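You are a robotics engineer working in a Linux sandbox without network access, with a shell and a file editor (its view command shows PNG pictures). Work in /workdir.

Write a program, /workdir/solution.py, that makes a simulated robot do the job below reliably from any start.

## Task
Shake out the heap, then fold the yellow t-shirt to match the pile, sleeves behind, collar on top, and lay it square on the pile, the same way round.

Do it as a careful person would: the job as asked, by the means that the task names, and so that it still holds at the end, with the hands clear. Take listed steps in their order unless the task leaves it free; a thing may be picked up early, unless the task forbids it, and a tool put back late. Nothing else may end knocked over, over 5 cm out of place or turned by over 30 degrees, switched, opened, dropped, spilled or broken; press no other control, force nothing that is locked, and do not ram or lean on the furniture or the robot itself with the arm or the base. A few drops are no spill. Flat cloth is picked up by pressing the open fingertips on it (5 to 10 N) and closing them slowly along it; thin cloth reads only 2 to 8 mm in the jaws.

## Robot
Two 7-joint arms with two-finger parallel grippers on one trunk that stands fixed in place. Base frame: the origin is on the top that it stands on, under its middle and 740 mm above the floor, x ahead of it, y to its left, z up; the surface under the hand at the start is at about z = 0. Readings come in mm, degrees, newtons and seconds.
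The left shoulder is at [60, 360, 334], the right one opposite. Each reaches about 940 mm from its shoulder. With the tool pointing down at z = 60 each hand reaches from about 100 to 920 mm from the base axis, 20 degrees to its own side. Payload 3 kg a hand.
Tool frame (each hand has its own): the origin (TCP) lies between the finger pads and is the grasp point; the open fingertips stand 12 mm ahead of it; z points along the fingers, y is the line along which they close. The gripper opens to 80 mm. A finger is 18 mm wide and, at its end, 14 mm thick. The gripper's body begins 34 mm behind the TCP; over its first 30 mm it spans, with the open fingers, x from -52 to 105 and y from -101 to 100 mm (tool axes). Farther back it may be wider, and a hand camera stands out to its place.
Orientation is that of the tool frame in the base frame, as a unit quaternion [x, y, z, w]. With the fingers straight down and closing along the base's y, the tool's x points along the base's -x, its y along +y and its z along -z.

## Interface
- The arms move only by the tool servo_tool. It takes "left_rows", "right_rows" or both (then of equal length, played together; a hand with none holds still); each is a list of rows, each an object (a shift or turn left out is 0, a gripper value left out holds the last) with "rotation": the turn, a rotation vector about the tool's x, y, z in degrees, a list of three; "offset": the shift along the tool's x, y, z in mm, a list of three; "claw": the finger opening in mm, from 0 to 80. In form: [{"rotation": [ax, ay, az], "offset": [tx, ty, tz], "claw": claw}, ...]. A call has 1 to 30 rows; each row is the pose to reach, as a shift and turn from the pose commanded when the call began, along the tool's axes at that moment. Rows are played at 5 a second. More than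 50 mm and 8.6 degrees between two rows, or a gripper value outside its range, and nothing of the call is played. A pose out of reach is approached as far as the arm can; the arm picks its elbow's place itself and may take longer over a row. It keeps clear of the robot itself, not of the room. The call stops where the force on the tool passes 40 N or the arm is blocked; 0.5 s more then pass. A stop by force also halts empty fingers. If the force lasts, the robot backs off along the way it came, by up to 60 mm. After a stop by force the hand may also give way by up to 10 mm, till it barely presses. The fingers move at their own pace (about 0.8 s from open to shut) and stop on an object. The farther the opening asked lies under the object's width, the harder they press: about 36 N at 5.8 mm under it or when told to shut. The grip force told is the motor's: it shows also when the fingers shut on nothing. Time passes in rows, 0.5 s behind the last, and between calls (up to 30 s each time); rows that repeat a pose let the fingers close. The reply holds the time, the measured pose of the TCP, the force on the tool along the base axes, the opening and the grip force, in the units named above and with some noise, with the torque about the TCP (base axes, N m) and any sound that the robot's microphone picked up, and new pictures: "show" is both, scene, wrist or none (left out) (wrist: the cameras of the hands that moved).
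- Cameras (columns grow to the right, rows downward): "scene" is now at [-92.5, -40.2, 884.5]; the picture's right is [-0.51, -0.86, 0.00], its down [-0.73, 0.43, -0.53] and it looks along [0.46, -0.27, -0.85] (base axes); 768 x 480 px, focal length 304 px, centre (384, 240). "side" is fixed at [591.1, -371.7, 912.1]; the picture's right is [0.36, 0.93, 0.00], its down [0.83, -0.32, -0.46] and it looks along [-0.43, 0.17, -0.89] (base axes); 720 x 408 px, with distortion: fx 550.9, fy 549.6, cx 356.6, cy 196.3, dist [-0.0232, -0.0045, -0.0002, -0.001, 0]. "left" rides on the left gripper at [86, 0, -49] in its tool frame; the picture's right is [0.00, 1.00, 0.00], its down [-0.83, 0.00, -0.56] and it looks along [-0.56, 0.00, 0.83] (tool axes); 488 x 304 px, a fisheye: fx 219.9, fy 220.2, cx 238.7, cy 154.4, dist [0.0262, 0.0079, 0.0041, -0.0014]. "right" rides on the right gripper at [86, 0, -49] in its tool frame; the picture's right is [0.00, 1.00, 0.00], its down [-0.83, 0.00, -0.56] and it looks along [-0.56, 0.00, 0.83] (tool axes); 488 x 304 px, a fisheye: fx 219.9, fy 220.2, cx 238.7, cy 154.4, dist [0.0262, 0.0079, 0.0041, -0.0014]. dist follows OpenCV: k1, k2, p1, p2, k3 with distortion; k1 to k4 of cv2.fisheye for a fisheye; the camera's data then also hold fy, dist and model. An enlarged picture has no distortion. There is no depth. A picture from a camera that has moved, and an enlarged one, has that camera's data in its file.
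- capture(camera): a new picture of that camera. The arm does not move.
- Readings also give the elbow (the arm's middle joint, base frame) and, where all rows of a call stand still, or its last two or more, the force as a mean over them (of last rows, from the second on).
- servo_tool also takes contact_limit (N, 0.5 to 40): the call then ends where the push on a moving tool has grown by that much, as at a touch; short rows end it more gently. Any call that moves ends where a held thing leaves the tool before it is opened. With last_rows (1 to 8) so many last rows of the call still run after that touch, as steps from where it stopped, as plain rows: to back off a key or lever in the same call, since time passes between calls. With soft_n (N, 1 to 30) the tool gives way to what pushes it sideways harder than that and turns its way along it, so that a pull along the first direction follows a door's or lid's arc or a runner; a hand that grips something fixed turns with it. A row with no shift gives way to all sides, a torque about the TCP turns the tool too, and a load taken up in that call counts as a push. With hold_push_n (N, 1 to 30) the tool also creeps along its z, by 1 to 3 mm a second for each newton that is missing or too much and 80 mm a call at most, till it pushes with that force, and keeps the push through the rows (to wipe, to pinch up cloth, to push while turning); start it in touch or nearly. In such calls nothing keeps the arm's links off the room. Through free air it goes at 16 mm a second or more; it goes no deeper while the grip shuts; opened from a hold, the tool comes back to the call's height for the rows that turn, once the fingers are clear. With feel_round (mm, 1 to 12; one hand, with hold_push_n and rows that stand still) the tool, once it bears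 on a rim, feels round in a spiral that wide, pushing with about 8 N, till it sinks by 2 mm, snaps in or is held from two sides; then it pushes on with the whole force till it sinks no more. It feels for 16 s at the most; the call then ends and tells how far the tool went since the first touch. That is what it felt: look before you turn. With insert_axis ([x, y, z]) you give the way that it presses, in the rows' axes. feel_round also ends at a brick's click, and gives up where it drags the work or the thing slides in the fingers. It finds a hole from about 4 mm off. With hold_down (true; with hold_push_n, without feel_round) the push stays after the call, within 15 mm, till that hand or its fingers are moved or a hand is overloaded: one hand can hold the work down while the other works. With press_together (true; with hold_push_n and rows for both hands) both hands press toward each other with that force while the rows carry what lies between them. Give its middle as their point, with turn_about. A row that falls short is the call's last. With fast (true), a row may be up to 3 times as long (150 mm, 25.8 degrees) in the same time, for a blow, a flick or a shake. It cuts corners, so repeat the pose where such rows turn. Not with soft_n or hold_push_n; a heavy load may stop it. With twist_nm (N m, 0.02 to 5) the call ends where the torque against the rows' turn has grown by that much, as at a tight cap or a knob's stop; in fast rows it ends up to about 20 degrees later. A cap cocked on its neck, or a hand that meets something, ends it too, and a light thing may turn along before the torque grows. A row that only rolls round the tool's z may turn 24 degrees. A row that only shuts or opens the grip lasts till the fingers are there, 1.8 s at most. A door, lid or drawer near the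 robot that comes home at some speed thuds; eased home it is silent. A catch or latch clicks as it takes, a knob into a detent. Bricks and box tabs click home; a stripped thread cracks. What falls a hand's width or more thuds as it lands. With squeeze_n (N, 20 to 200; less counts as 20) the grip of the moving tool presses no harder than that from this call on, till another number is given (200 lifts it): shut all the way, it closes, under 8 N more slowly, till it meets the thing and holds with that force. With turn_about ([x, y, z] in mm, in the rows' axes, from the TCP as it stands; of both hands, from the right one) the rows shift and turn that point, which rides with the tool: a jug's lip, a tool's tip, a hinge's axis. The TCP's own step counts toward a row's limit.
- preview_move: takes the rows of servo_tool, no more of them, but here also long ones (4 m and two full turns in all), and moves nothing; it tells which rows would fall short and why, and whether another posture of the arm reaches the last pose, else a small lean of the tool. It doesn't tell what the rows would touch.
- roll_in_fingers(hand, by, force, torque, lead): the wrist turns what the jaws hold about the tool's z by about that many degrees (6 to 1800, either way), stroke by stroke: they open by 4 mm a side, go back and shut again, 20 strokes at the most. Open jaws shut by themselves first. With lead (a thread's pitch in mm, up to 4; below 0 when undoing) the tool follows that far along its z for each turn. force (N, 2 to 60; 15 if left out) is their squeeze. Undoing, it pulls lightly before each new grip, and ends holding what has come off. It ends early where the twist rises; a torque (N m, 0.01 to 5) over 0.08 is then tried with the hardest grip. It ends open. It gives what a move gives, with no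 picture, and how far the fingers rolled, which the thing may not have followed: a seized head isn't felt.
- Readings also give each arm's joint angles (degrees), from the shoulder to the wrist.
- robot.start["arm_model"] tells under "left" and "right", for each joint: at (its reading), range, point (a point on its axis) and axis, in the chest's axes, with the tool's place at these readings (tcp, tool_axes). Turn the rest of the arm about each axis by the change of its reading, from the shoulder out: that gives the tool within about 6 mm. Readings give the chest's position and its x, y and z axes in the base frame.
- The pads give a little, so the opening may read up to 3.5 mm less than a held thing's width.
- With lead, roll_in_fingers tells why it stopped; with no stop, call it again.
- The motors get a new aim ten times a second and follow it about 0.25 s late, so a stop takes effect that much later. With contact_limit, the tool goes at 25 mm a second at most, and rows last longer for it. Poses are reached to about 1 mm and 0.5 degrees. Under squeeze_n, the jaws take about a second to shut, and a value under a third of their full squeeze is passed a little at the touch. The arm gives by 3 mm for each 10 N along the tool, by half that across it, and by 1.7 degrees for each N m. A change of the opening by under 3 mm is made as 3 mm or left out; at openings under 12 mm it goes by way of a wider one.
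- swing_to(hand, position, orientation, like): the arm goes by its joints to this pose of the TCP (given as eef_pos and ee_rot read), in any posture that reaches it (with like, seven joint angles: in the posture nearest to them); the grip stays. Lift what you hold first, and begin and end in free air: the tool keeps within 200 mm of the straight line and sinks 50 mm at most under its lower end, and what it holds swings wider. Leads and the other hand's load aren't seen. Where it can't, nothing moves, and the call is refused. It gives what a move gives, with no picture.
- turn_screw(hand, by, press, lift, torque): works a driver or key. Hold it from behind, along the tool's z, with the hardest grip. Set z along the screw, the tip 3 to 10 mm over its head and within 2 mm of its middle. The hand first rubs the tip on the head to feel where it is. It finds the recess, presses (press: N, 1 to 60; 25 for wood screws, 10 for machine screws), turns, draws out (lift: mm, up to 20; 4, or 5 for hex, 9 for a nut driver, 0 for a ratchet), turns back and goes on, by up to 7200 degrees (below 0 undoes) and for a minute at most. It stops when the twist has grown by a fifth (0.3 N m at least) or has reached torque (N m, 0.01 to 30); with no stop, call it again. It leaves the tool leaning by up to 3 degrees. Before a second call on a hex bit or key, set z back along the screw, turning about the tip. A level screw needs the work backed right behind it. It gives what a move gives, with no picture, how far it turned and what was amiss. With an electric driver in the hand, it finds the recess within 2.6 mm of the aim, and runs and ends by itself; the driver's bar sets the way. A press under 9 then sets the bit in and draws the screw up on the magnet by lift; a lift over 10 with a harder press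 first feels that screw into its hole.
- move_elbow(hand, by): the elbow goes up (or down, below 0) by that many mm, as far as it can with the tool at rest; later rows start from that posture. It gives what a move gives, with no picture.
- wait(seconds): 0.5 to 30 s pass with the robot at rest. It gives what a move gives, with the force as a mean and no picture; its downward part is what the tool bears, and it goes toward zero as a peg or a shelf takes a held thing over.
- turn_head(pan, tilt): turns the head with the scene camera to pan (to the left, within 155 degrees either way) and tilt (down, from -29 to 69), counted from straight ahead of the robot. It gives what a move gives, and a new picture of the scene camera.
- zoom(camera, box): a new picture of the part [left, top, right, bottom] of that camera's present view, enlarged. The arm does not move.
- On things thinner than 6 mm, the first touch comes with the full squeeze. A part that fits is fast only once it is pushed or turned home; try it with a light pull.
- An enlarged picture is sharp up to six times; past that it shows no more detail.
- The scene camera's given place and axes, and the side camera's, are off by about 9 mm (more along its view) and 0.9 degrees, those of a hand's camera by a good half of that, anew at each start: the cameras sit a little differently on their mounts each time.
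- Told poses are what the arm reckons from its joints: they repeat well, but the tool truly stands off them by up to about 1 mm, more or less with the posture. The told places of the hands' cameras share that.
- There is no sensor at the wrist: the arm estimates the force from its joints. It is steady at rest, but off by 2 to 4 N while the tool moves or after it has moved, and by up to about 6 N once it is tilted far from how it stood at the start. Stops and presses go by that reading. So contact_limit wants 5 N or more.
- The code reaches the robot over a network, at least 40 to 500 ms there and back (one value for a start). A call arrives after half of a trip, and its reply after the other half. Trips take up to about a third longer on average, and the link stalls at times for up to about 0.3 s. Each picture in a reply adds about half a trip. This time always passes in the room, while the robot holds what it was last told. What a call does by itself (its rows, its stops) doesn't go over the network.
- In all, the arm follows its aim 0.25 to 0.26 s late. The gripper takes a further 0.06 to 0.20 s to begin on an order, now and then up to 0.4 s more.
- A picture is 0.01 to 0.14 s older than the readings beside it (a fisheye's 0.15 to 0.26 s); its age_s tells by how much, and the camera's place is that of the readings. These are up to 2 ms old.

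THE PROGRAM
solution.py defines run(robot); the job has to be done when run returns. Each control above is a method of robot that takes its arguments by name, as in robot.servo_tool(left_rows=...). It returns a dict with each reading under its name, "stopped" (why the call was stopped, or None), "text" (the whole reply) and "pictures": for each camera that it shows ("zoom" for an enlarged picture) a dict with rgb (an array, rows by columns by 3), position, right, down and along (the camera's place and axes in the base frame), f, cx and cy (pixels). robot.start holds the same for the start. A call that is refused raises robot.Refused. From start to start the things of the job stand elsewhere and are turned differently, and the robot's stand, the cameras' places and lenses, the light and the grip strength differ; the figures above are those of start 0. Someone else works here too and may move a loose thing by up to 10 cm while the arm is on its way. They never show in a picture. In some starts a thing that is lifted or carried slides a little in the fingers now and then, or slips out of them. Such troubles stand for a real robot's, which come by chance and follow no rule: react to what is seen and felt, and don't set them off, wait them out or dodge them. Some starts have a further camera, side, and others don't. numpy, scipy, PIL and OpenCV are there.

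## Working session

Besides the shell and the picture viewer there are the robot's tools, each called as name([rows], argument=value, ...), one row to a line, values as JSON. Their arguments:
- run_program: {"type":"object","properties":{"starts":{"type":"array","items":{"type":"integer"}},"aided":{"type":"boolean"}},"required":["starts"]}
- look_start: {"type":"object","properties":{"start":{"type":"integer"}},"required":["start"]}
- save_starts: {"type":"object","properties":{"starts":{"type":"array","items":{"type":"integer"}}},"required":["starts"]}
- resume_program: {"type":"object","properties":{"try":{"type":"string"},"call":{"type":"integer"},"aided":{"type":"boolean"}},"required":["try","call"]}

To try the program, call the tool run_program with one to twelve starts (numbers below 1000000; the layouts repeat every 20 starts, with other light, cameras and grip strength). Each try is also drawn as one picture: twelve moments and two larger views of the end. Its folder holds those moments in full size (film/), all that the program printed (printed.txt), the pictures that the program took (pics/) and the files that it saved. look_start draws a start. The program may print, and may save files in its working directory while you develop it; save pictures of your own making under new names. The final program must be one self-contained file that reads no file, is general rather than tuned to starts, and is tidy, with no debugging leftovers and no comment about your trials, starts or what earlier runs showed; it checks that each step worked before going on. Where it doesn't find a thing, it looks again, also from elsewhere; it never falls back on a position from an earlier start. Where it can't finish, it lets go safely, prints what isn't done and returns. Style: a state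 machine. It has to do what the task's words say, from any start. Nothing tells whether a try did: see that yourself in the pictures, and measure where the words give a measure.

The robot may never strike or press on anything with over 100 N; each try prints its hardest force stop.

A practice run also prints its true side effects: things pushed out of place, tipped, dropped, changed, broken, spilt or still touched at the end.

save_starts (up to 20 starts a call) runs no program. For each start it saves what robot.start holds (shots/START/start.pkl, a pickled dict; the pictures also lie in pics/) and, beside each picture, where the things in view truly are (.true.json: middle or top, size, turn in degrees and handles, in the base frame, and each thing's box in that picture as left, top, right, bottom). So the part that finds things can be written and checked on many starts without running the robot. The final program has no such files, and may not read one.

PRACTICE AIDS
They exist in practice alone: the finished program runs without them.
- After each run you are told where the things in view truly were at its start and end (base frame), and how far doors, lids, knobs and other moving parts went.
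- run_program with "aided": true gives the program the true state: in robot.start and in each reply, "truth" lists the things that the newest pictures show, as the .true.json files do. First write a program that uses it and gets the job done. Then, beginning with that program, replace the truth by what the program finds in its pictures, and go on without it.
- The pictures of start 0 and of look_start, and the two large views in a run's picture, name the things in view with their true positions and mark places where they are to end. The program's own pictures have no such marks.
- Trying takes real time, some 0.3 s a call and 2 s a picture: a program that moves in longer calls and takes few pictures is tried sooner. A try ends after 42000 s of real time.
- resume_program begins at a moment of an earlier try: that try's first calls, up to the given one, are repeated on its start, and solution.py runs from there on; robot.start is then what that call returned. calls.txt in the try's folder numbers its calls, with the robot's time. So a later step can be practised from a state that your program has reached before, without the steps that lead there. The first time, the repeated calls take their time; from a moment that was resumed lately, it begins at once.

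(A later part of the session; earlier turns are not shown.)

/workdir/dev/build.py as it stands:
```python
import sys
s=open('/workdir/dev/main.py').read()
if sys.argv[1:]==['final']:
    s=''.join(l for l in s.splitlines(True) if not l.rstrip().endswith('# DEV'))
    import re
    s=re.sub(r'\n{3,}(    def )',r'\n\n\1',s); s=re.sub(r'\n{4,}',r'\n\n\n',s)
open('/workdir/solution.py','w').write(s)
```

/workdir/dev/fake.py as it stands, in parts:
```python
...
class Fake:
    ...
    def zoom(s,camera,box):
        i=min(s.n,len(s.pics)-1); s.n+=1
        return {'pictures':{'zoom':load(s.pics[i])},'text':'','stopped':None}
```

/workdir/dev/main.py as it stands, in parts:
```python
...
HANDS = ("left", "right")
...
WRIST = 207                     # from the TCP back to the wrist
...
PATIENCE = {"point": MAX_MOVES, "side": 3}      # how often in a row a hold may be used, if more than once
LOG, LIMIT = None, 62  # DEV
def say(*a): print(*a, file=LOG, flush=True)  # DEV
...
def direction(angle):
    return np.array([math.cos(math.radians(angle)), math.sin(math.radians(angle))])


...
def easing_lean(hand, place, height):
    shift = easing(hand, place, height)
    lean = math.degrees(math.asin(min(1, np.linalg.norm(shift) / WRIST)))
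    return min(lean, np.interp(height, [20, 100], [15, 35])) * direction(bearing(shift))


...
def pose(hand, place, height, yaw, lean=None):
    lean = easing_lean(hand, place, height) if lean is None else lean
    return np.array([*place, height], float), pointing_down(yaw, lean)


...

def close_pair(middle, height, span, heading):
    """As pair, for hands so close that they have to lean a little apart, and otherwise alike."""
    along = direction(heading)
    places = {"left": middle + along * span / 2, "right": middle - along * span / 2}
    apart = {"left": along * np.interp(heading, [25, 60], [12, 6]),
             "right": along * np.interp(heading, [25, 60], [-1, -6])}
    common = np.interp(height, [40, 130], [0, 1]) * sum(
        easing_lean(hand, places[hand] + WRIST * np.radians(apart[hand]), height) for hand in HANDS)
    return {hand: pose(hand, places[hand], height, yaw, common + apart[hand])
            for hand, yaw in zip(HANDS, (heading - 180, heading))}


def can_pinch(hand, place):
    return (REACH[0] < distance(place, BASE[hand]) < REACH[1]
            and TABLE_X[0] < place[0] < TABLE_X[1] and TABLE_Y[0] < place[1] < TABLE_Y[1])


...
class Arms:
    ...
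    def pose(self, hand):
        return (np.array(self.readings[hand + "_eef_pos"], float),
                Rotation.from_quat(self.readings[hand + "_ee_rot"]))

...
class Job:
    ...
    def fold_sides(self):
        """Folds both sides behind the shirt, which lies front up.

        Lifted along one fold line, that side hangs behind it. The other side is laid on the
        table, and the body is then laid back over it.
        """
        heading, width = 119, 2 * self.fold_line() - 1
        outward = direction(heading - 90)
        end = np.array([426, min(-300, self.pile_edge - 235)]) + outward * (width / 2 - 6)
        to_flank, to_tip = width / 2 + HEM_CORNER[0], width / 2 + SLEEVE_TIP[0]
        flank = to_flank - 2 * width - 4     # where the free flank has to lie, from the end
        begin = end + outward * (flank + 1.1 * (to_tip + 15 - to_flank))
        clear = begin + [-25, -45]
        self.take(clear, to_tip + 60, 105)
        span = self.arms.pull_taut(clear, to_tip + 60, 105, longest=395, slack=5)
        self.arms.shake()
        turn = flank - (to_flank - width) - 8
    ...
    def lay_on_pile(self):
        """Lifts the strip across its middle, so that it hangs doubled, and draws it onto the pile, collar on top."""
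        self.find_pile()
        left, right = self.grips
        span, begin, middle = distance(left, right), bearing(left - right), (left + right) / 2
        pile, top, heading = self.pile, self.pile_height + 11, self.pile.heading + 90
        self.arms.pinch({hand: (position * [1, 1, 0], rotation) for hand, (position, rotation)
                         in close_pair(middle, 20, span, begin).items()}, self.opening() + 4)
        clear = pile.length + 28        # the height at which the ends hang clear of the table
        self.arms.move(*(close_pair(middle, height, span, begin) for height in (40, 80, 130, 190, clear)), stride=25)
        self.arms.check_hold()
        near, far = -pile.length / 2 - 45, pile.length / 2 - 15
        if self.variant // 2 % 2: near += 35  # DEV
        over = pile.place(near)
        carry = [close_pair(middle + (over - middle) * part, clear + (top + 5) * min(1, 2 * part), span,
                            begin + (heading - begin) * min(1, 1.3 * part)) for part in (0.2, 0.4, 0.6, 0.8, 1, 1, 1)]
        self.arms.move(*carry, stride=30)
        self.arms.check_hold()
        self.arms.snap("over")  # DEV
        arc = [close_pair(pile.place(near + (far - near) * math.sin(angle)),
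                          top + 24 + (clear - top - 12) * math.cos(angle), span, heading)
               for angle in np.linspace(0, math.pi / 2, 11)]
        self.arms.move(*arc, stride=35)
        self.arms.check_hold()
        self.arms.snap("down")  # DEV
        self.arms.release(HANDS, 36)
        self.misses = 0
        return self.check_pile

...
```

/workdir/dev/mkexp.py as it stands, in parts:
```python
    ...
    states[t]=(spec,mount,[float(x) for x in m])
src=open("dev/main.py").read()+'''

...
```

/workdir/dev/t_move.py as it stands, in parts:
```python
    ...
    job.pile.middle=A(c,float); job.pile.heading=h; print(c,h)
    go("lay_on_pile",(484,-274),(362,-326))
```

```bash
cd /workdir; python3 - <<'E'
s=open('dev/main.py').read()
old=s[s.index('def close_pair('):s.index('def can_pinch(')]
new='''def close_pair(middle, height, span, heading, ahead=0):
    """As pair, for hands so close that they lean a little apart, and otherwise alike: by ahead or more."""
    along, forward = direction(heading), ahead * direction(heading - 90)
    places = {"left": middle + along * span / 2, "right": middle - along * span / 2}
    leans = {"left": forward + along * np.interp(heading, [30, 65], [12, 2]),
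             "right": forward + along * np.interp(heading, [30, 65], [-1, -10])}
    common = np.interp(height, [40, 130], [0, 1]) * sum(
        easing_lean(hand, places[hand] + WRIST * np.radians(leans[hand]), height) for hand in HANDS)
    return {hand: pose(hand, places[hand], height, yaw, common + leans[hand])
            for hand, yaw in zip(HANDS, (heading - 180, heading))}


'''
s=s.replace(old,new)
s=s.replace('''        near, far = -pile.length / 2 - 45, pile.length / 2 - 15
        if self.variant // 2 % 2: near += 35  # DEV
''','''        near, far = -pile.length / 2 - 40, pile.length / 2 - 15
        if self.variant // 2 % 2: near += 20  # DEV
''')
s=s.replace('''top + 24 + (clear - top - 12) * math.cos(angle), span, heading)
''','''top + 24 + (clear - top - 12) * math.cos(angle), span, heading, 15 * math.sin(angle))
''')
s=s.replace("LOG, LIMIT = None, 62","LOG, LIMIT = None, 72")
open('dev/main.py','w').write(s)
E
sed -i 's/go("lay_on_pile",(484,-274),(362,-326))/go("lay_on_pile",(483,-268),(369,-332))/' dev/t_move.py; timeout 500 python3 dev/t_move.py 2>&1 | tail -50
```

```text
   IK? right [ 369. -332.   40.] [ 0.02  0.01 -1.  ] [  3.  14.   0. 169.  -6.  -4. -20.]
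   LIMIT right [ 369. -332.   60.] [  6.   5.   0. 171.   5.   5. -28.]
   LIMIT right [ 369. -332.   80.] [  6.  -1.   0. 171.   2.  10. -26.]
   LIMIT right [ 369. -332.  105.] [  5.  -8.   0. 170.   1.  20. -25.]
   sim 30 s
(444, 169) 24
lay_on_pile ((483, -268), (369, -332))
   LIMIT right [ 382. -331.   95.] [  5.  -4.   0. 170.   2.  13. -26.]
   LIMIT right [ 372. -332.   60.] [  6.   5.   0. 171.   5.   4. -28.]
   IK? right [ 369. -332.   40.] [ 0.02  0.01 -1.  ] [  3.  14.   0. 169.  -6.  -4. -20.]
   LIMIT right [ 369. -332.   60.] [  6.   5.   0. 171.   5.   5. -28.]
   LIMIT right [ 369. -332.   80.] [  6.  -1.   0. 171.   2.  10. -26.]
   LIMIT right [ 369. -332.  105.] [  5.  -8.   0. 170.   1.  20. -25.]
   sim 29 s
(366, 169) 24
lay_on_pile ((483, -268), (369, -332))
   LIMIT right [ 382. -331.   95.] [  5.  -4.   0. 170.   2.  13. -26.]
   LIMIT right [ 372. -332.   60.] [  6.   5.   0. 171.   5.   4. -28.]
   IK? right [ 369. -332.   40.] [ 0.02  0.01 -1.  ] [  3.  14.   0. 169.  -6.  -4. -20.]
   LIMIT right [ 369. -332.   60.] [  6.   5.   0. 171.   5.   5. -28.]
   LIMIT right [ 369. -332.   80.] [  6.  -1.   0. 171.   2.  10. -26.]
   LIMIT right [ 369. -332.  105.] [  5.  -8.   0. 170.   1.  20. -25.]
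   sim 30 s
(444, 38) -30
lay_on_pile ((483, -268), (369, -332))
   LIMIT right [ 382. -331.   95.] [  5.  -4.   0. 170.   2.  13. -26.]
   LIMIT right [ 372. -332.   60.] [  6.   5.   0. 171.   5.   4. -28.]
   IK? right [ 369. -332.   40.] [ 0.02  0.01 -1.  ] [  3.  14.   0. 169.  -6.  -4. -20.]
   LIMIT right [ 369. -332.   60.] [  6.   5.   0. 171.   5.   5. -28.]
   LIMIT right [ 369. -332.   80.] [  6.  -1.   0. 171.   2.  10. -26.]
   LIMIT right [ 369. -332.  105.] [  5.  -8.   0. 170.   1.  20. -25.]
   sim 30 s
(366, 38) 24
lay_on_pile ((483, -268), (369, -332))
   LIMIT right [ 382. -331.   95.] [  5.  -4.   0. 170.   2.  13. -26.]
   LIMIT right [ 372. -332.   60.] [  6.   5.   0. 171.   5.   4. -28.]
   IK? right [ 369. -332.   40.] [ 0.02  0.01 -1.  ] [  3.  14.   0. 169.  -6.  -4. -20.]
   LIMIT right [ 369. -332.   60.] [  6.   5.   0. 171.   5.   5. -28.]
   LIMIT right [ 369. -332.   80.] [  6.  -1.   0. 171.   2.  10. -26.]
   LIMIT right [ 369. -332.  105.] [  5.  -8.   0. 170.   1.  20. -25.]
   sim 29 s
(366, 169) -30
lay_on_pile ((483, -268), (369, -332))
   LIMIT right [ 382. -331.   95.] [  5.  -4.   0. 170.   2.  13. -26.]
   LIMIT right [ 372. -332.   60.] [  6.   5.   0. 171.   5.   4. -28.]
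   IK? right [ 369. -332.   40.] [ 0.02  0.01 -1.  ] [  3.  14.   0. 169.  -6.  -4. -20.]
   LIMIT right [ 369. -332.   60.] [  6.   5.   0. 171.   5.   5. -28.]
   LIMIT right [ 369. -332.   80.] [  6.  -1.   0. 171.   2.  10. -26.]
   LIMIT right [ 369. -332.  105.] [  5.  -8.   0. 170.   1.  20. -25.]
   sim 31 s
```

```bash
cd /workdir; sed -i 's/common = np.interp(height, \[40, 130\], \[0, 1\])/common = np.interp(height, [20, 80], [0, 1])/; s/end = np.array(\[426, min(-300,/end = np.array([427, min(-292,/' dev/main.py; timeout 500 python3 dev/t_move.py 2>&1 | grep -v "LIMIT right \[ 3[678]" | tail -40; python3 dev/build.py; python3 -c "import solution"; grep -n "dry\|P = " solution.py | head
```

```text
   sim 22 s
spread ((430, -170), (420, -590))
   sim 26 s
spread ((230, -130), (560, -520))
   sim 28 s
spread ((540, -200), (290, -590))
   sim 29 s
spread ((230, -130), (290, -590))
   sim 29 s
turn_over ((520, -200), (520, -570))
   LIMIT right [ 271. -579.   59.] [ -46.    4.    0.  171.   -0.    5. -146.]
   LIMIT right [ 275. -583.   84.] [ -46.   -2.    0.  171.    0.   11. -146.]
   LIMIT right [ 281. -589.  109.] [ -46.   -8.    0.  170.    0.   18. -146.]
   sim 29 s
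fold_sides ((400, -160), (470, -510))
   sim 31 s
(366, 38) -30
lay_on_pile ((483, -268), (369, -332))
   IK? right [ 369. -332.   40.] [ 0.01  0.01 -1.  ] [  3.  14.   0. 169.  -6.  -4. -20.]
   sim 30 s
(444, 169) 24
lay_on_pile ((483, -268), (369, -332))
   IK? right [ 369. -332.   40.] [ 0.01  0.01 -1.  ] [  3.  14.   0. 169.  -6.  -4. -20.]
   sim 29 s
(366, 169) 24
lay_on_pile ((483, -268), (369, -332))
   IK? right [ 369. -332.   40.] [ 0.01  0.01 -1.  ] [  3.  14.   0. 169.  -6.  -4. -20.]
   sim 30 s
(444, 38) -30
lay_on_pile ((483, -268), (369, -332))
   IK? right [ 369. -332.   40.] [ 0.01  0.01 -1.  ] [  3.  14.   0. 169.  -6.  -4. -20.]
   sim 30 s
(366, 38) 24
lay_on_pile ((483, -268), (369, -332))
   IK? right [ 369. -332.   40.] [ 0.01  0.01 -1.  ] [  3.  14.   0. 169.  -6.  -4. -20.]
   sim 29 s
(366, 169) -30
lay_on_pile ((483, -268), (369, -332))
   IK? right [ 369. -332.   40.] [ 0.01  0.01 -1.  ] [  3.  14.   0. 169.  -6.  -4. -20.]
   sim 31 s
366:    STEP = 3
```

run_program(starts=[10,11,12,13,15,17,18,19,21,22,24,36], aided=true)

```text
start 10: the program ran to its end; ended at 260 s after 106 calls; force stops 0; side effects: none; picture: runs/017_start10/film.png
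truly, at the start (base frame, mm): yellow t-shirt middle [369.0, -328.0, 32.0], its own corners (two of the hem, then the upper outer ends) [[365.0, -249.0, 1.0], [373.0, -321.0, 1.0], [271.0, -377.0, 1.0], [446.0, -273.0, 1.0]], the middle of its top edge [347.0, -412.0, 5.0], 20% lying open; folded teal t-shirt middle [433.0, 101.0, 39.0], turned 78.0 degrees; folded red t-shirt middle [423.0, 102.0, 18.0], turned 75.0 degrees; clothes board middle [427.0, 98.0, 4.0], turned 76.0 degrees
truly, at the end (base frame, mm): yellow t-shirt middle [451.0, 107.0, 60.0], its own corners (two of the hem, then the upper outer ends) [[365.0, 68.0, 58.0], [388.0, 215.0, 16.0], [383.0, 168.0, 56.0], [406.0, 94.0, 57.0]], the middle of its top edge [335.0, 125.0, 51.0], 32% lying open; folded teal t-shirt middle [433.0, 101.0, 39.0], turned 78.0 degrees; folded red t-shirt middle [423.0, 102.0, 18.0], turned 75.0 degrees; clothes board middle [427.0, 98.0, 4.0], turned 76.0 degrees

start 11: the program ran to its end; ended at 257 s after 106 calls; force stops 0; side effects: none; picture: runs/017_start11/film.png
truly, at the start (base frame, mm): yellow t-shirt middle [369.0, -328.0, 32.0], its own corners (two of the hem, then the upper outer ends) [[365.0, -249.0, 1.0], [373.0, -321.0, 1.0], [271.0, -377.0, 1.0], [446.0, -273.0, 1.0]], the middle of its top edge [347.0, -412.0, 5.0], 20% lying open; folded teal t-shirt middle [423.0, 61.0, 39.0], turned 93.0 degrees; folded red t-shirt middle [412.0, 56.0, 18.0], turned 90.0 degrees; clothes board middle [418.0, 56.0, 4.0], turned 91.0 degrees
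truly, at the end (base frame, mm): yellow t-shirt middle [438.0, 53.0, 61.0], its own corners (two of the hem, then the upper outer ends) [[373.0, -48.0, 10.0], [353.0, 149.0, 69.0], [376.0, 69.0, 55.0], [360.0, -31.0, 61.0]], the middle of its top edge [327.0, 38.0, 51.0], 32% lying open; folded teal t-shirt middle [423.0, 61.0, 39.0], turned 93.0 degrees; folded red t-shirt middle [412.0, 56.0, 18.0], turned 90.0 degrees; clothes board middle [418.0, 56.0, 4.0], turned 91.0 degrees

start 12: the program ran to its end; ended at 222 s after 86 calls; force stops 0; side effects: none; picture: runs/017_start12/film.png
truly, at the start (base frame, mm): yellow t-shirt middle [373.0, -325.0, 35.0], its own corners (two of the hem, then the upper outer ends) [[417.0, -332.0, 1.0], [367.0, -352.0, 2.0], [257.0, -334.0, 1.0], [413.0, -267.0, 1.0]], the middle of its top edge [343.0, -324.0, 56.0], 18% lying open; folded teal t-shirt middle [444.0, 58.0, 39.0], turned 79.0 degrees; folded red t-shirt middle [434.0, 60.0, 18.0], turned 76.0 degrees; clothes board middle [438.0, 55.0, 4.0], turned 77.0 degrees
truly, at the end (base frame, mm): yellow t-shirt middle [397.0, -321.0, 16.0], its own corners (two of the hem, then the upper outer ends) [[430.0, -145.0, 6.0], [479.0, -381.0, 2.0], [333.0, -472.0, 1.0], [434.0, -142.0, 9.0]], the middle of its top edge [420.0, -330.0, 2.0], 30% lying open; folded teal t-shirt middle [444.0, 58.0, 39.0], turned 79.0 degrees; folded red t-shirt middle [434.0, 60.0, 18.0], turned 76.0 degrees; clothes board middle [438.0, 55.0, 4.0], turned 77.0 degrees
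Not done: the shirt is not shaken out

start 13: the program ran to its end; ended at 247 s after 90 calls; force stops 0; side effects: none; picture: runs/017_start13/film.png
truly, at the start (base frame, mm): yellow t-shirt middle [347.0, -325.0, 35.0], its own corners (two of the hem, then the upper outer ends) [[303.0, -318.0, 1.0], [353.0, -298.0, 2.0], [463.0, -316.0, 1.0], [307.0, -383.0, 1.0]], the middle of its top edge [377.0, -326.0, 56.0], 18% lying open; folded teal t-shirt middle [423.0, 80.0, 39.0], turned 79.0 degrees; folded red t-shirt middle [413.0, 82.0, 18.0], turned 77.0 degrees; clothes board middle [417.0, 76.0, 4.0], turned 78.0 degrees
truly, at the end (base frame, mm): yellow t-shirt middle [338.0, -320.0, 5.0], its own corners (two of the hem, then the upper outer ends) [[550.0, -435.0, 2.0], [510.0, -141.0, 2.0], [231.0, -98.0, 4.0], [300.0, -583.0, 10.0]], the middle of its top edge [338.0, -330.0, 6.0], 70% lying open; folded teal t-shirt middle [423.0, 80.0, 39.0], turned 79.0 degrees; folded red t-shirt middle [413.0, 82.0, 18.0], turned 77.0 degrees; clothes board middle [417.0, 76.0, 4.0], turned 78.0 degrees
Not done: the shirt is not shaken out

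start 15: the program ran to its end; ended at 340 s after 144 calls; force stops 0; side effects: none; picture: runs/017_start15/film.png
truly, at the start (base frame, mm): yellow t-shirt middle [351.0, -322.0, 32.0], its own corners (two of the hem, then the upper outer ends) [[355.0, -401.0, 1.0], [347.0, -329.0, 1.0], [449.0, -273.0, 1.0], [274.0, -377.0, 1.0]], the middle of its top edge [373.0, -238.0, 5.0], 21% lying open; folded teal t-shirt middle [436.0, 98.0, 39.0], turned 96.0 degrees; folded red t-shirt middle [425.0, 89.0, 18.0], turned 94.0 degrees; clothes board middle [432.0, 93.0, 4.0], turned 95.0 degrees
truly, at the end (base frame, mm): yellow t-shirt middle [462.0, 112.0, 63.0], its own corners (two of the hem, then the upper outer ends) [[403.0, 46.0, 51.0], [361.0, 186.0, 46.0], [419.0, 100.0, 62.0], [424.0, 64.0, 59.0]], the middle of its top edge [339.0, 102.0, 51.0], 29% lying open; folded teal t-shirt middle [436.0, 98.0, 39.0], turned 96.0 degrees; folded red t-shirt middle [424.0, 89.0, 18.0], turned 94.0 degrees; clothes board middle [432.0, 93.0, 4.0], turned 95.0 degrees

start 17: the program ran to its end; ended at 368 s after 142 calls; force stops 0; side effects: none; picture: runs/017_start17/film.png
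truly, at the start (base frame, mm): yellow t-shirt middle [351.0, -322.0, 32.0], its own corners (two of the hem, then the upper outer ends) [[355.0, -401.0, 1.0], [347.0, -329.0, 1.0], [449.0, -273.0, 1.0], [274.0, -377.0, 1.0]], the middle of its top edge [373.0, -238.0, 5.0], 21% lying open; folded teal t-shirt middle [405.0, 60.0, 39.0], turned 88.0 degrees; folded red t-shirt middle [395.0, 59.0, 18.0], turned 85.0 degrees; clothes board middle [399.0, 55.0, 4.0], turned 86.0 degrees
truly, at the end (base frame, mm): yellow t-shirt middle [418.0, 68.0, 60.0], its own corners (two of the hem, then the upper outer ends) [[356.0, 14.0, 57.0], [352.0, 173.0, 34.0], [346.0, 97.0, 58.0], [389.0, -7.0, 70.0]], the middle of its top edge [287.0, 61.0, 51.0], 34% lying open; folded teal t-shirt middle [405.0, 60.0, 39.0], turned 87.0 degrees; folded red t-shirt middle [395.0, 59.0, 18.0], turned 85.0 degrees; clothes board middle [399.0, 55.0, 4.0], turned 86.0 degrees
turn_over: a hand fell short of its goal

start 18: the program ran to its end; ended at 232 s after 91 calls; force stops 1, the hardest at 48 N; side effects: none; picture: runs/017_start18/film.png
truly, at the start (base frame, mm): yellow t-shirt middle [373.0, -325.0, 35.0], its own corners (two of the hem, then the upper outer ends) [[417.0, -332.0, 1.0], [367.0, -352.0, 2.0], [257.0, -335.0, 1.0], [413.0, -267.0, 1.0]], the middle of its top edge [343.0, -325.0, 56.0], 18% lying open; folded teal t-shirt middle [416.0, 126.0, 39.0], turned 106.0 degrees; folded red t-shirt middle [406.0, 115.0, 18.0], turned 104.0 degrees; clothes board middle [412.0, 120.0, 4.0], turned 105.0 degrees
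truly, at the end (base frame, mm): yellow t-shirt middle [437.0, -377.0, 13.0], its own corners (two of the hem, then the upper outer ends) [[384.0, -610.0, 2.0], [424.0, -384.0, 2.0], [435.0, -121.0, 6.0], [501.0, -552.0, 4.0]], the middle of its top edge [456.0, -308.0, 2.0], 41% lying open; folded teal t-shirt middle [416.0, 126.0, 39.0], turned 106.0 degrees; folded red t-shirt middle [406.0, 115.0, 18.0], turned 104.0 degrees; clothes board middle [412.0, 120.0, 4.0], turned 105.0 degrees
spread: the cloth is not in the fingers
spread: stopped in row 5 (right hand): the force on the tool passed its limit at 48 N (the readings are from after the stop); the commanded pose is now the measured one
Not done: the shirt is not shaken out

start 19: the program ran to its end; ended at 426 s after 154 calls; force stops 2, the hardest at 49 N; side effects: none; picture: runs/017_start19/film.png
truly, at the start (base frame, mm): yellow t-shirt middle [373.0, -325.0, 35.0], its own corners (two of the hem, then the upper outer ends) [[417.0, -332.0, 1.0], [367.0, -352.0, 2.0], [257.0, -334.0, 1.0], [413.0, -267.0, 1.0]], the middle of its top edge [343.0, -324.0, 56.0], 18% lying open; folded teal t-shirt middle [420.0, 82.0, 39.0], turned 83.0 degrees; folded red t-shirt middle [410.0, 86.0, 18.0], turned 81.0 degrees; clothes board middle [414.0, 78.0, 4.0], turned 82.0 degrees
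truly, at the end (base frame, mm): yellow t-shirt middle [438.0, 81.0, 57.0], its own corners (two of the hem, then the upper outer ends) [[373.0, -11.0, 21.0], [381.0, 185.0, 23.0], [392.0, 116.0, 55.0], [382.0, -49.0, 1.0]], the middle of its top edge [319.0, 120.0, 52.0], 36% lying open; folded teal t-shirt middle [420.0, 82.0, 39.0], turned 83.0 degrees; folded red t-shirt middle [410.0, 86.0, 18.0], turned 81.0 degrees; clothes board middle [414.0, 79.0, 4.0], turned 82.0 degrees
spread: stopped in row 5 (right hand): the force on the tool passed its limit at 47 N (the readings are from after the stop); the commanded pose is now the measured one
fold_sides: stopped in row 5 (right hand): the force on the tool passed its limit at 49 N (the readings are from after the stop); the commanded pose is now the measured one

start 21: the program ran to its end; ended at 238 s after 86 calls; force stops 0; side effects: none; picture: runs/017_start21/film.png
truly, at the start (base frame, mm): yellow t-shirt middle [373.0, -325.0, 35.0], its own corners (two of the hem, then the upper outer ends) [[417.0, -332.0, 1.0], [367.0, -352.0, 2.0], [257.0, -334.0, 1.0], [413.0, -267.0, 1.0]], the middle of its top edge [343.0, -324.0, 56.0], 18% lying open; folded teal t-shirt middle [393.0, 162.0, 39.0], turned 91.0 degrees; folded red t-shirt middle [383.0, 158.0, 18.0], turned 88.0 degrees; clothes board middle [388.0, 158.0, 4.0], turned 90.0 degrees
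truly, at the end (base frame, mm): yellow t-shirt middle [314.0, -300.0, 10.0], its own corners (two of the hem, then the upper outer ends) [[409.0, -481.0, 2.0], [296.0, -511.0, 17.0], [329.0, -235.0, 1.0], [468.0, -227.0, 2.0]], the middle of its top edge [255.0, -109.0, 2.0], 55% lying open; folded teal t-shirt middle [393.0, 162.0, 39.0], turned 91.0 degrees; folded red t-shirt middle [383.0, 158.0, 18.0], turned 88.0 degrees; clothes board middle [388.0, 158.0, 4.0], turned 90.0 degrees
Not done: the shirt is not shaken out

start 22: the program ran to its end; ended at 242 s after 100 calls; force stops 0; side effects: none; picture: runs/017_start22/film.png
truly, at the start (base frame, mm): yellow t-shirt middle [351.0, -322.0, 32.0], its own corners (two of the hem, then the upper outer ends) [[355.0, -401.0, 1.0], [347.0, -329.0, 1.0], [449.0, -273.0, 1.0], [274.0, -377.0, 1.0]], the middle of its top edge [373.0, -238.0, 5.0], 21% lying open; folded teal t-shirt middle [369.0, 38.0, 39.0], turned 76.0 degrees; folded red t-shirt middle [359.0, 38.0, 18.0], turned 73.0 degrees; clothes board middle [363.0, 35.0, 4.0], turned 75.0 degrees
truly, at the end (base frame, mm): yellow t-shirt middle [390.0, -375.0, 12.0], its own corners (two of the hem, then the upper outer ends) [[445.0, -137.0, 5.0], [420.0, -291.0, 2.0], [453.0, -556.0, 2.0], [475.0, -391.0, 1.0]], the middle of its top edge [394.0, -519.0, 7.0], 42% lying open; folded teal t-shirt middle [369.0, 38.0, 39.0], turned 76.0 degrees
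Not done: the shirt is not shaken out

start 24: the program ran to its end; ended at 248 s after 112 calls; force stops 0; side effects: none; picture: runs/017_start24/film.png
truly, at the start (base frame, mm): yellow t-shirt middle [373.0, -325.0, 35.0], its own corners (two of the hem, then the upper outer ends) [[417.0, -332.0, 1.0], [367.0, -352.0, 2.0], [257.0, -334.0, 1.0], [413.0, -267.0, 1.0]], the middle of its top edge [343.0, -324.0, 56.0], 18% lying open; folded teal t-shirt middle [409.0, 111.0, 39.0], turned 99.0 degrees; folded red t-shirt middle [397.0, 100.0, 18.0], turned 96.0 degrees; clothes board middle [404.0, 106.0, 4.0], turned 97.0 degrees
truly, at the end (base frame, mm): yellow t-shirt middle [255.0, 23.0, 36.0], its own corners (two of the hem, then the upper outer ends) [[339.0, -23.0, 2.0], [333.0, 100.0, 51.0], [228.0, 31.0, 1.0], [299.0, 11.0, 29.0]], the middle of its top edge [298.0, 41.0, 31.0], 21% lying open; folded teal t-shirt middle [409.0, 111.0, 39.0], turned 99.0 degrees; folded red t-shirt middle [397.0, 100.0, 18.0], turned 96.0 degrees; clothes board middle [404.0, 106.0, 4.0], turned 97.0 degrees
lay_on_pile: stopped in row 1 (left hand): the arm was blocked; the commanded pose is now the measured one
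recover: stopped (left hand): the arm was blocked (forearm on something outside); the commanded pose is now the measured one
recover: stopped (left hand): the arm was blocked (forearm on something outside); the commanded pose is now the measured one
recover: stopped (left hand): the arm was blocked (forearm on something outside); the commanded pose is now the measured one
recover: stopped (left hand): the arm was blocked (forearm on something outside); the commanded pose is now the measured one
recover: stopped (left hand): the arm was blocked (forearm on something outside); the commanded pose is now the measured one
recover: stopped (left hand): the arm was blocked; the commanded pose is now the measured one
recover: stopped (left hand): the arm was blocked (forearm on something outside); the commanded pose is now the measured one
letting go: stopped in row 4 (left hand): the arm was blocked (forearm on something outside); the commanded pose is now the measured one
Not done: the shirt is not folded in half and laid on the pile

start 36: the program ran to its end; ended at 294 s after 107 calls; force stops 0; side effects: none; picture: runs/017_start36/film.png
truly, at the start (base frame, mm): yellow t-shirt middle [373.0, -325.0, 35.0], its own corners (two of the hem, then the upper outer ends) [[417.0, -332.0, 1.0], [367.0, -352.0, 2.0], [257.0, -334.0, 1.0], [413.0, -267.0, 1.0]], the middle of its top edge [343.0, -324.0, 56.0], 18% lying open; folded teal t-shirt middle [366.0, 169.0, 39.0], turned 110.0 degrees; folded red t-shirt middle [357.0, 159.0, 18.0], turned 107.0 degrees
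truly, at the end (base frame, mm): yellow t-shirt middle [438.0, -269.0, 21.0], its own corners (two of the hem, then the upper outer ends) [[349.0, -330.0, 2.0], [495.0, -408.0, 3.0], [473.0, -357.0, 8.0], [421.0, -307.0, 29.0]], the middle of its top edge [404.0, -298.0, 2.0], 24% lying open; folded teal t-shirt middle [366.0, 169.0, 39.0], turned 110.0 degrees; folded red t-shirt middle [357.0, 159.0, 18.0], turned 107.0 degrees; clothes board middle [363.0, 163.0, 4.0], turned 108.0 degrees
lay_on_pile: stopped in row 7 (left hand): the arm was blocked (forearm on something outside); the commanded pose is now the measured one
recover: stopped (left hand): the arm was blocked (forearm on something outside); the commanded pose is now the measured one
Not done: the shirt is not folded in half and laid on the pile
```

```bash
cd /workdir; for s in 10 11 12 13 15 17 18 19 21 22 24 36; do echo "== $s"; grep -h "^variant\|   ->\|TROUBLE\|   strip\|^final" runs/017_start$s/log.txt | cut -c1-230 | sed 's/\.0//g; s/, /,/g' | awk '/^   ->/{printf "%s ", $2; next}{print}' ; echo; done; SC=0.41 N=9 FIRST=2 python3 dev/sheet.py /tmp/a.png 017 10 11 15 17 19 24
```

```text
== 10
variant 1 0
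point ends side fold    strip 442 x 183 heading -61 fill 0.93 slope 006 collar 1.9637548444640625 [426,-269] [[-83,83],[-86,88],[-89,90],[-91,90],[-92,89],[-91,89],[-85,88]]
middle final 227 x 222 fill 0.85 turn 1.7 off [ 4.1 10.9]

== 11
variant 0 1
point ends side fold    strip 445 x 178 heading -62 fill 0.93 slope 011 collar -9.339038750485692 [433,-279] [[-86,85],[-86,87],[-86,88],[-86,87],[-88,87],[-89,86],[-82,83]]
middle final 245 x 224 fill 0.80 turn -86.8 off [ 8.9 -2.2]

== 12
variant 0 0
point ends point ends point ends 
== 13
variant 0 0
point ends point ends sleeves diagonal 
== 15
variant 0 1
point ends diagonal point ends side fold    strip 441 x 178 heading -61 fill 0.92 slope -005 collar -1.8712140017676009 [430,-281] [[-80,82],[-84,85],[-86,87],[-89,87],[-90,86],[-88,87],[-84,87]]
middle final 230 x 206 fill 0.85 turn -1.2 off [ 9.3 14.7]

== 17
variant 0 0
point ends point ends side TROUBLE a hand fell short of its goal
side fold    strip 442 x 191 heading -61 fill 0.89 slope 017 collar 11.563589806334628 [424,-287] [[-83,90],[-89,92],[-92,92],[-97,90],[-99,89],[-93,89],[-76,87]]
middle final 234 x 234 fill 0.84 turn -0 off [-2.3  0.3]

== 18
variant 0 0
point point point point ends TROUBLE the cloth is not in the fingers
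ends TROUBLE stopped in row 5 (right hand): the force on the tool passed its limit at 48 N (the readings are from after the stop); the commanded pose is now the measured one
ends 
== 19
variant 1 0
point ends TROUBLE stopped in row 5 (right hand): the force on the tool passed its limit at 47 N (the readings are from after the stop); the commanded pose is now the measured one
ends side side side fold TROUBLE stopped in row 5 (right hand): the force on the tool passed its limit at 49 N (the readings are from after the stop); the commanded pose is now the measured one
fold    strip 438 x 203 heading -60 fill 0.87 slope 031 collar 8.435844947856902 [438,-274] [[-89,89],[-88,90],[-89,90],[-94,92],[-95,93],[-97,96],[-99,101]]
middle final 264 x 237 fill 0.76 turn 82.5 off [-0.5 -2.7]

== 21
variant 0 0
point point ends point ends point 
== 22
variant 0 0
point ends diagonal point ends point ends 
== 24
variant 1 1
point ends side fold    strip 438 x 199 heading -59 fill 0.85 slope -028 collar -12.810626464272843 [426,-280] [[-87,85],[-88,88],[-89,88],[-90,89],[-89,90],[-85,92],[-101,96]]
middle TROUBLE stopped in row 1 (left hand): the arm was blocked; the commanded pose is now the measured one
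TROUBLE stopped (left hand): the arm was blocked (forearm on something outside); the commanded pose is now the measured one
TROUBLE stopped (left hand): the arm was blocked (forearm on something outside); the commanded pose is now the measured one
TROUBLE stopped (left hand): the arm was blocked (forearm on something outside); the commanded pose is now the measured one
TROUBLE stopped (left hand): the arm was blocked (forearm on something outside); the commanded pose is now the measured one
TROUBLE stopped (left hand): the arm was blocked (forearm on something outside); the commanded pose is now the measured one
TROUBLE stopped (left hand): the arm was blocked; the commanded pose is now the measured one
TROUBLE stopped (left hand): the arm was blocked (forearm on something outside); the commanded pose is now the measured one

== 36
variant 1 0
point ends side fold    strip 446 x 187 heading -64 fill 0.90 slope 011 collar None [443,-294] [[-86,86],[-89,87],[-89,90],[-91,91],[-90,92],[-91,92],[-93,92]]
middle TROUBLE stopped in row 7 (left hand): the arm was blocked (forearm on something outside); the commanded pose is now the measured one
TROUBLE stopped (left hand): the arm was blocked (forearm on something outside); the commanded pose is now the measured one
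point 
```

View /tmp/a.png

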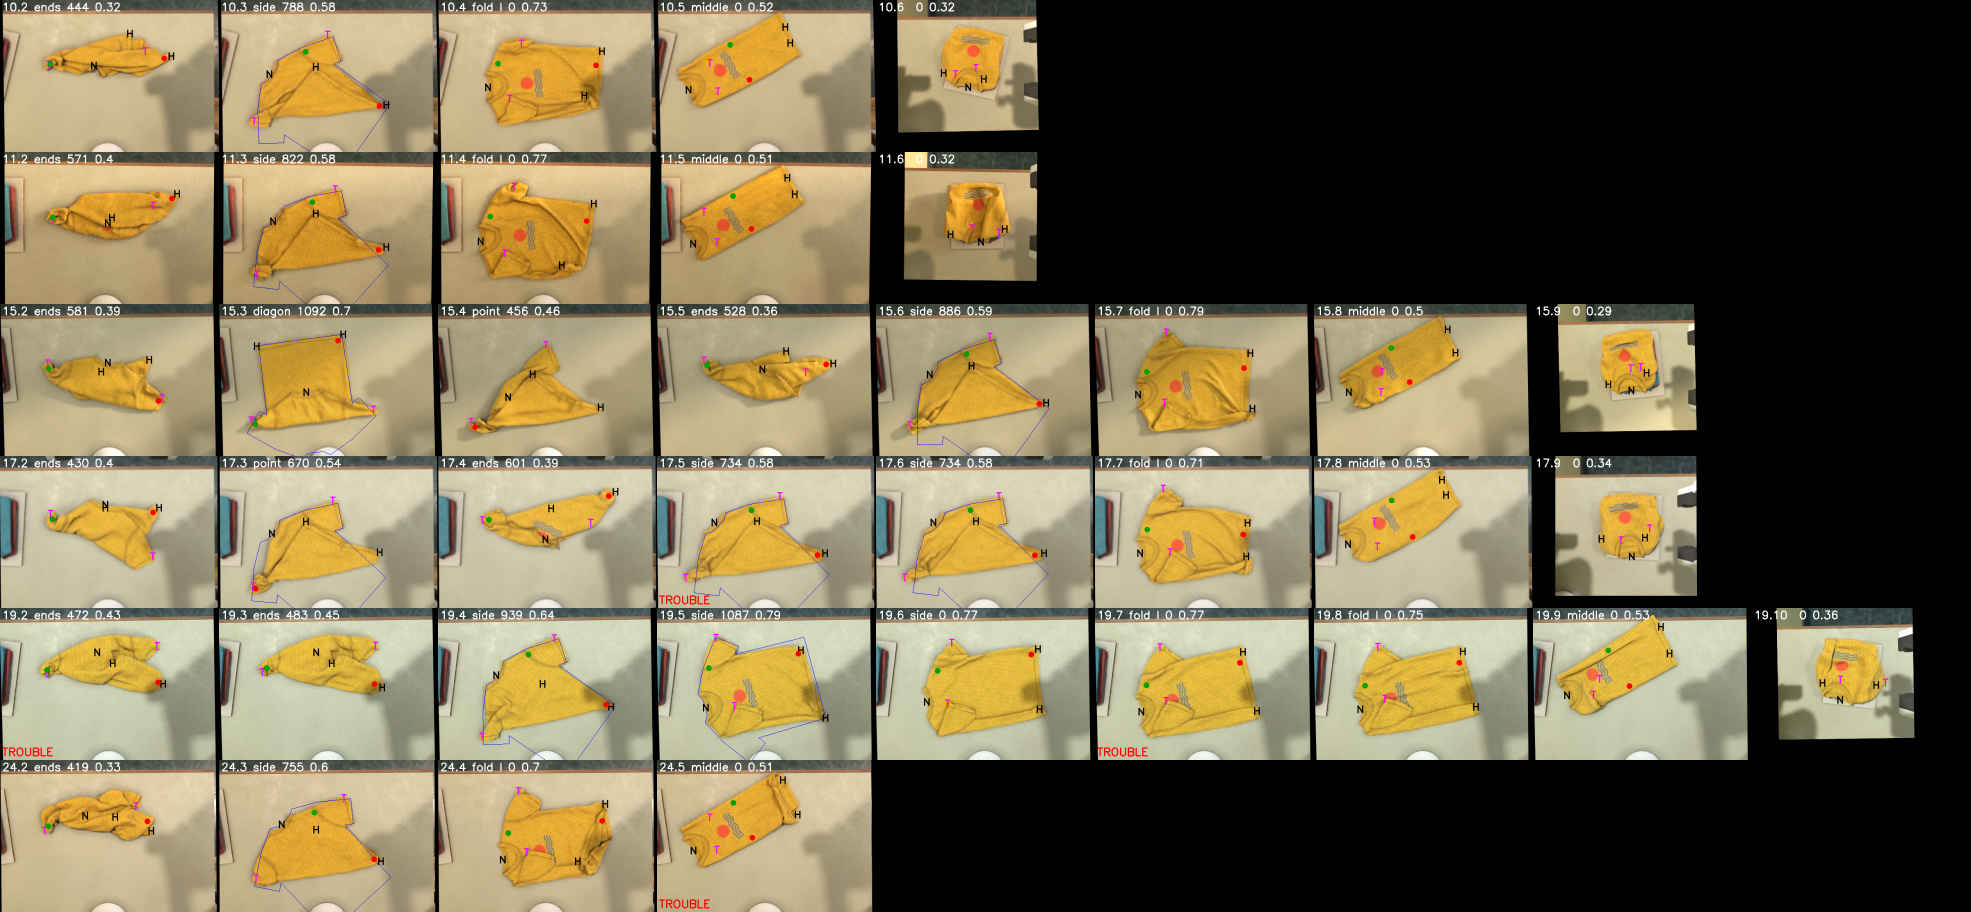

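```bash
cd /workdir; ls runs/017_start10 runs/017_start10/pics | tr '\n' ' '; python3 - <<'E'
import cv2,glob,numpy as np
rows=[]
for s in (10,11,15,17,19):
    d=f'runs/017_start{s}'
    sn=[cv2.resize(cv2.imread(f),(380,380)) for f in sorted(glob.glob(d+'/snap_*'))]
    z=sorted(glob.glob(d+'/pics/*zoom.png'))[-2:]
    rows.append(np.hstack(sn+[cv2.resize(cv2.imread(f),(380,380)) for f in z]))
cv2.imwrite('/tmp/a.png',np.vstack(rows))
E
```

```text
runs/017_start10: calls.txt film film.png fit_01.json fit_02.json fit_03.json log.txt pics printed.txt snap_236.4_over.jpg snap_240.8_down.jpg solution.py top_01.json top_01.png top_02.json top_02.png top_03.json top_03.png top_04.json top_04.png top_05.json top_05.png top_06.json top_06.png  runs/017_start10/pics: 000_left.json 000_left.png 000_right.json 000_right.png 000_scene.json 000_scene.png 000_side.json 000_side.png 005_zoom.json 005_zoom.png 009_zoom.json 009_zoom.png 013_zoom.json 013_zoom.png 016_zoom.json 016_zoom.png 020_zoom.json 020_zoom.png 024_zoom.json 024_zoom.png 027_zoom.json 027_zoom.png 031_zoom.json 031_zoom.png 035_zoom.json 035_zoom.png 049_zoom.json 049_zoom.png 069_zoom.json 069_zoom.png 088_zoom.json 088_zoom.png 106_zoom.json 106_zoom.png 109_zoom.json 109_zoom.png 112_zoom.json 112_zoom.png 116_zoom.json 116_zoom.png 125_right.json 125_right.png 127_right.json 127_right.png 133_zoom.json 133_zoom.png 136_zoom.json 136_zoom.png 
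```

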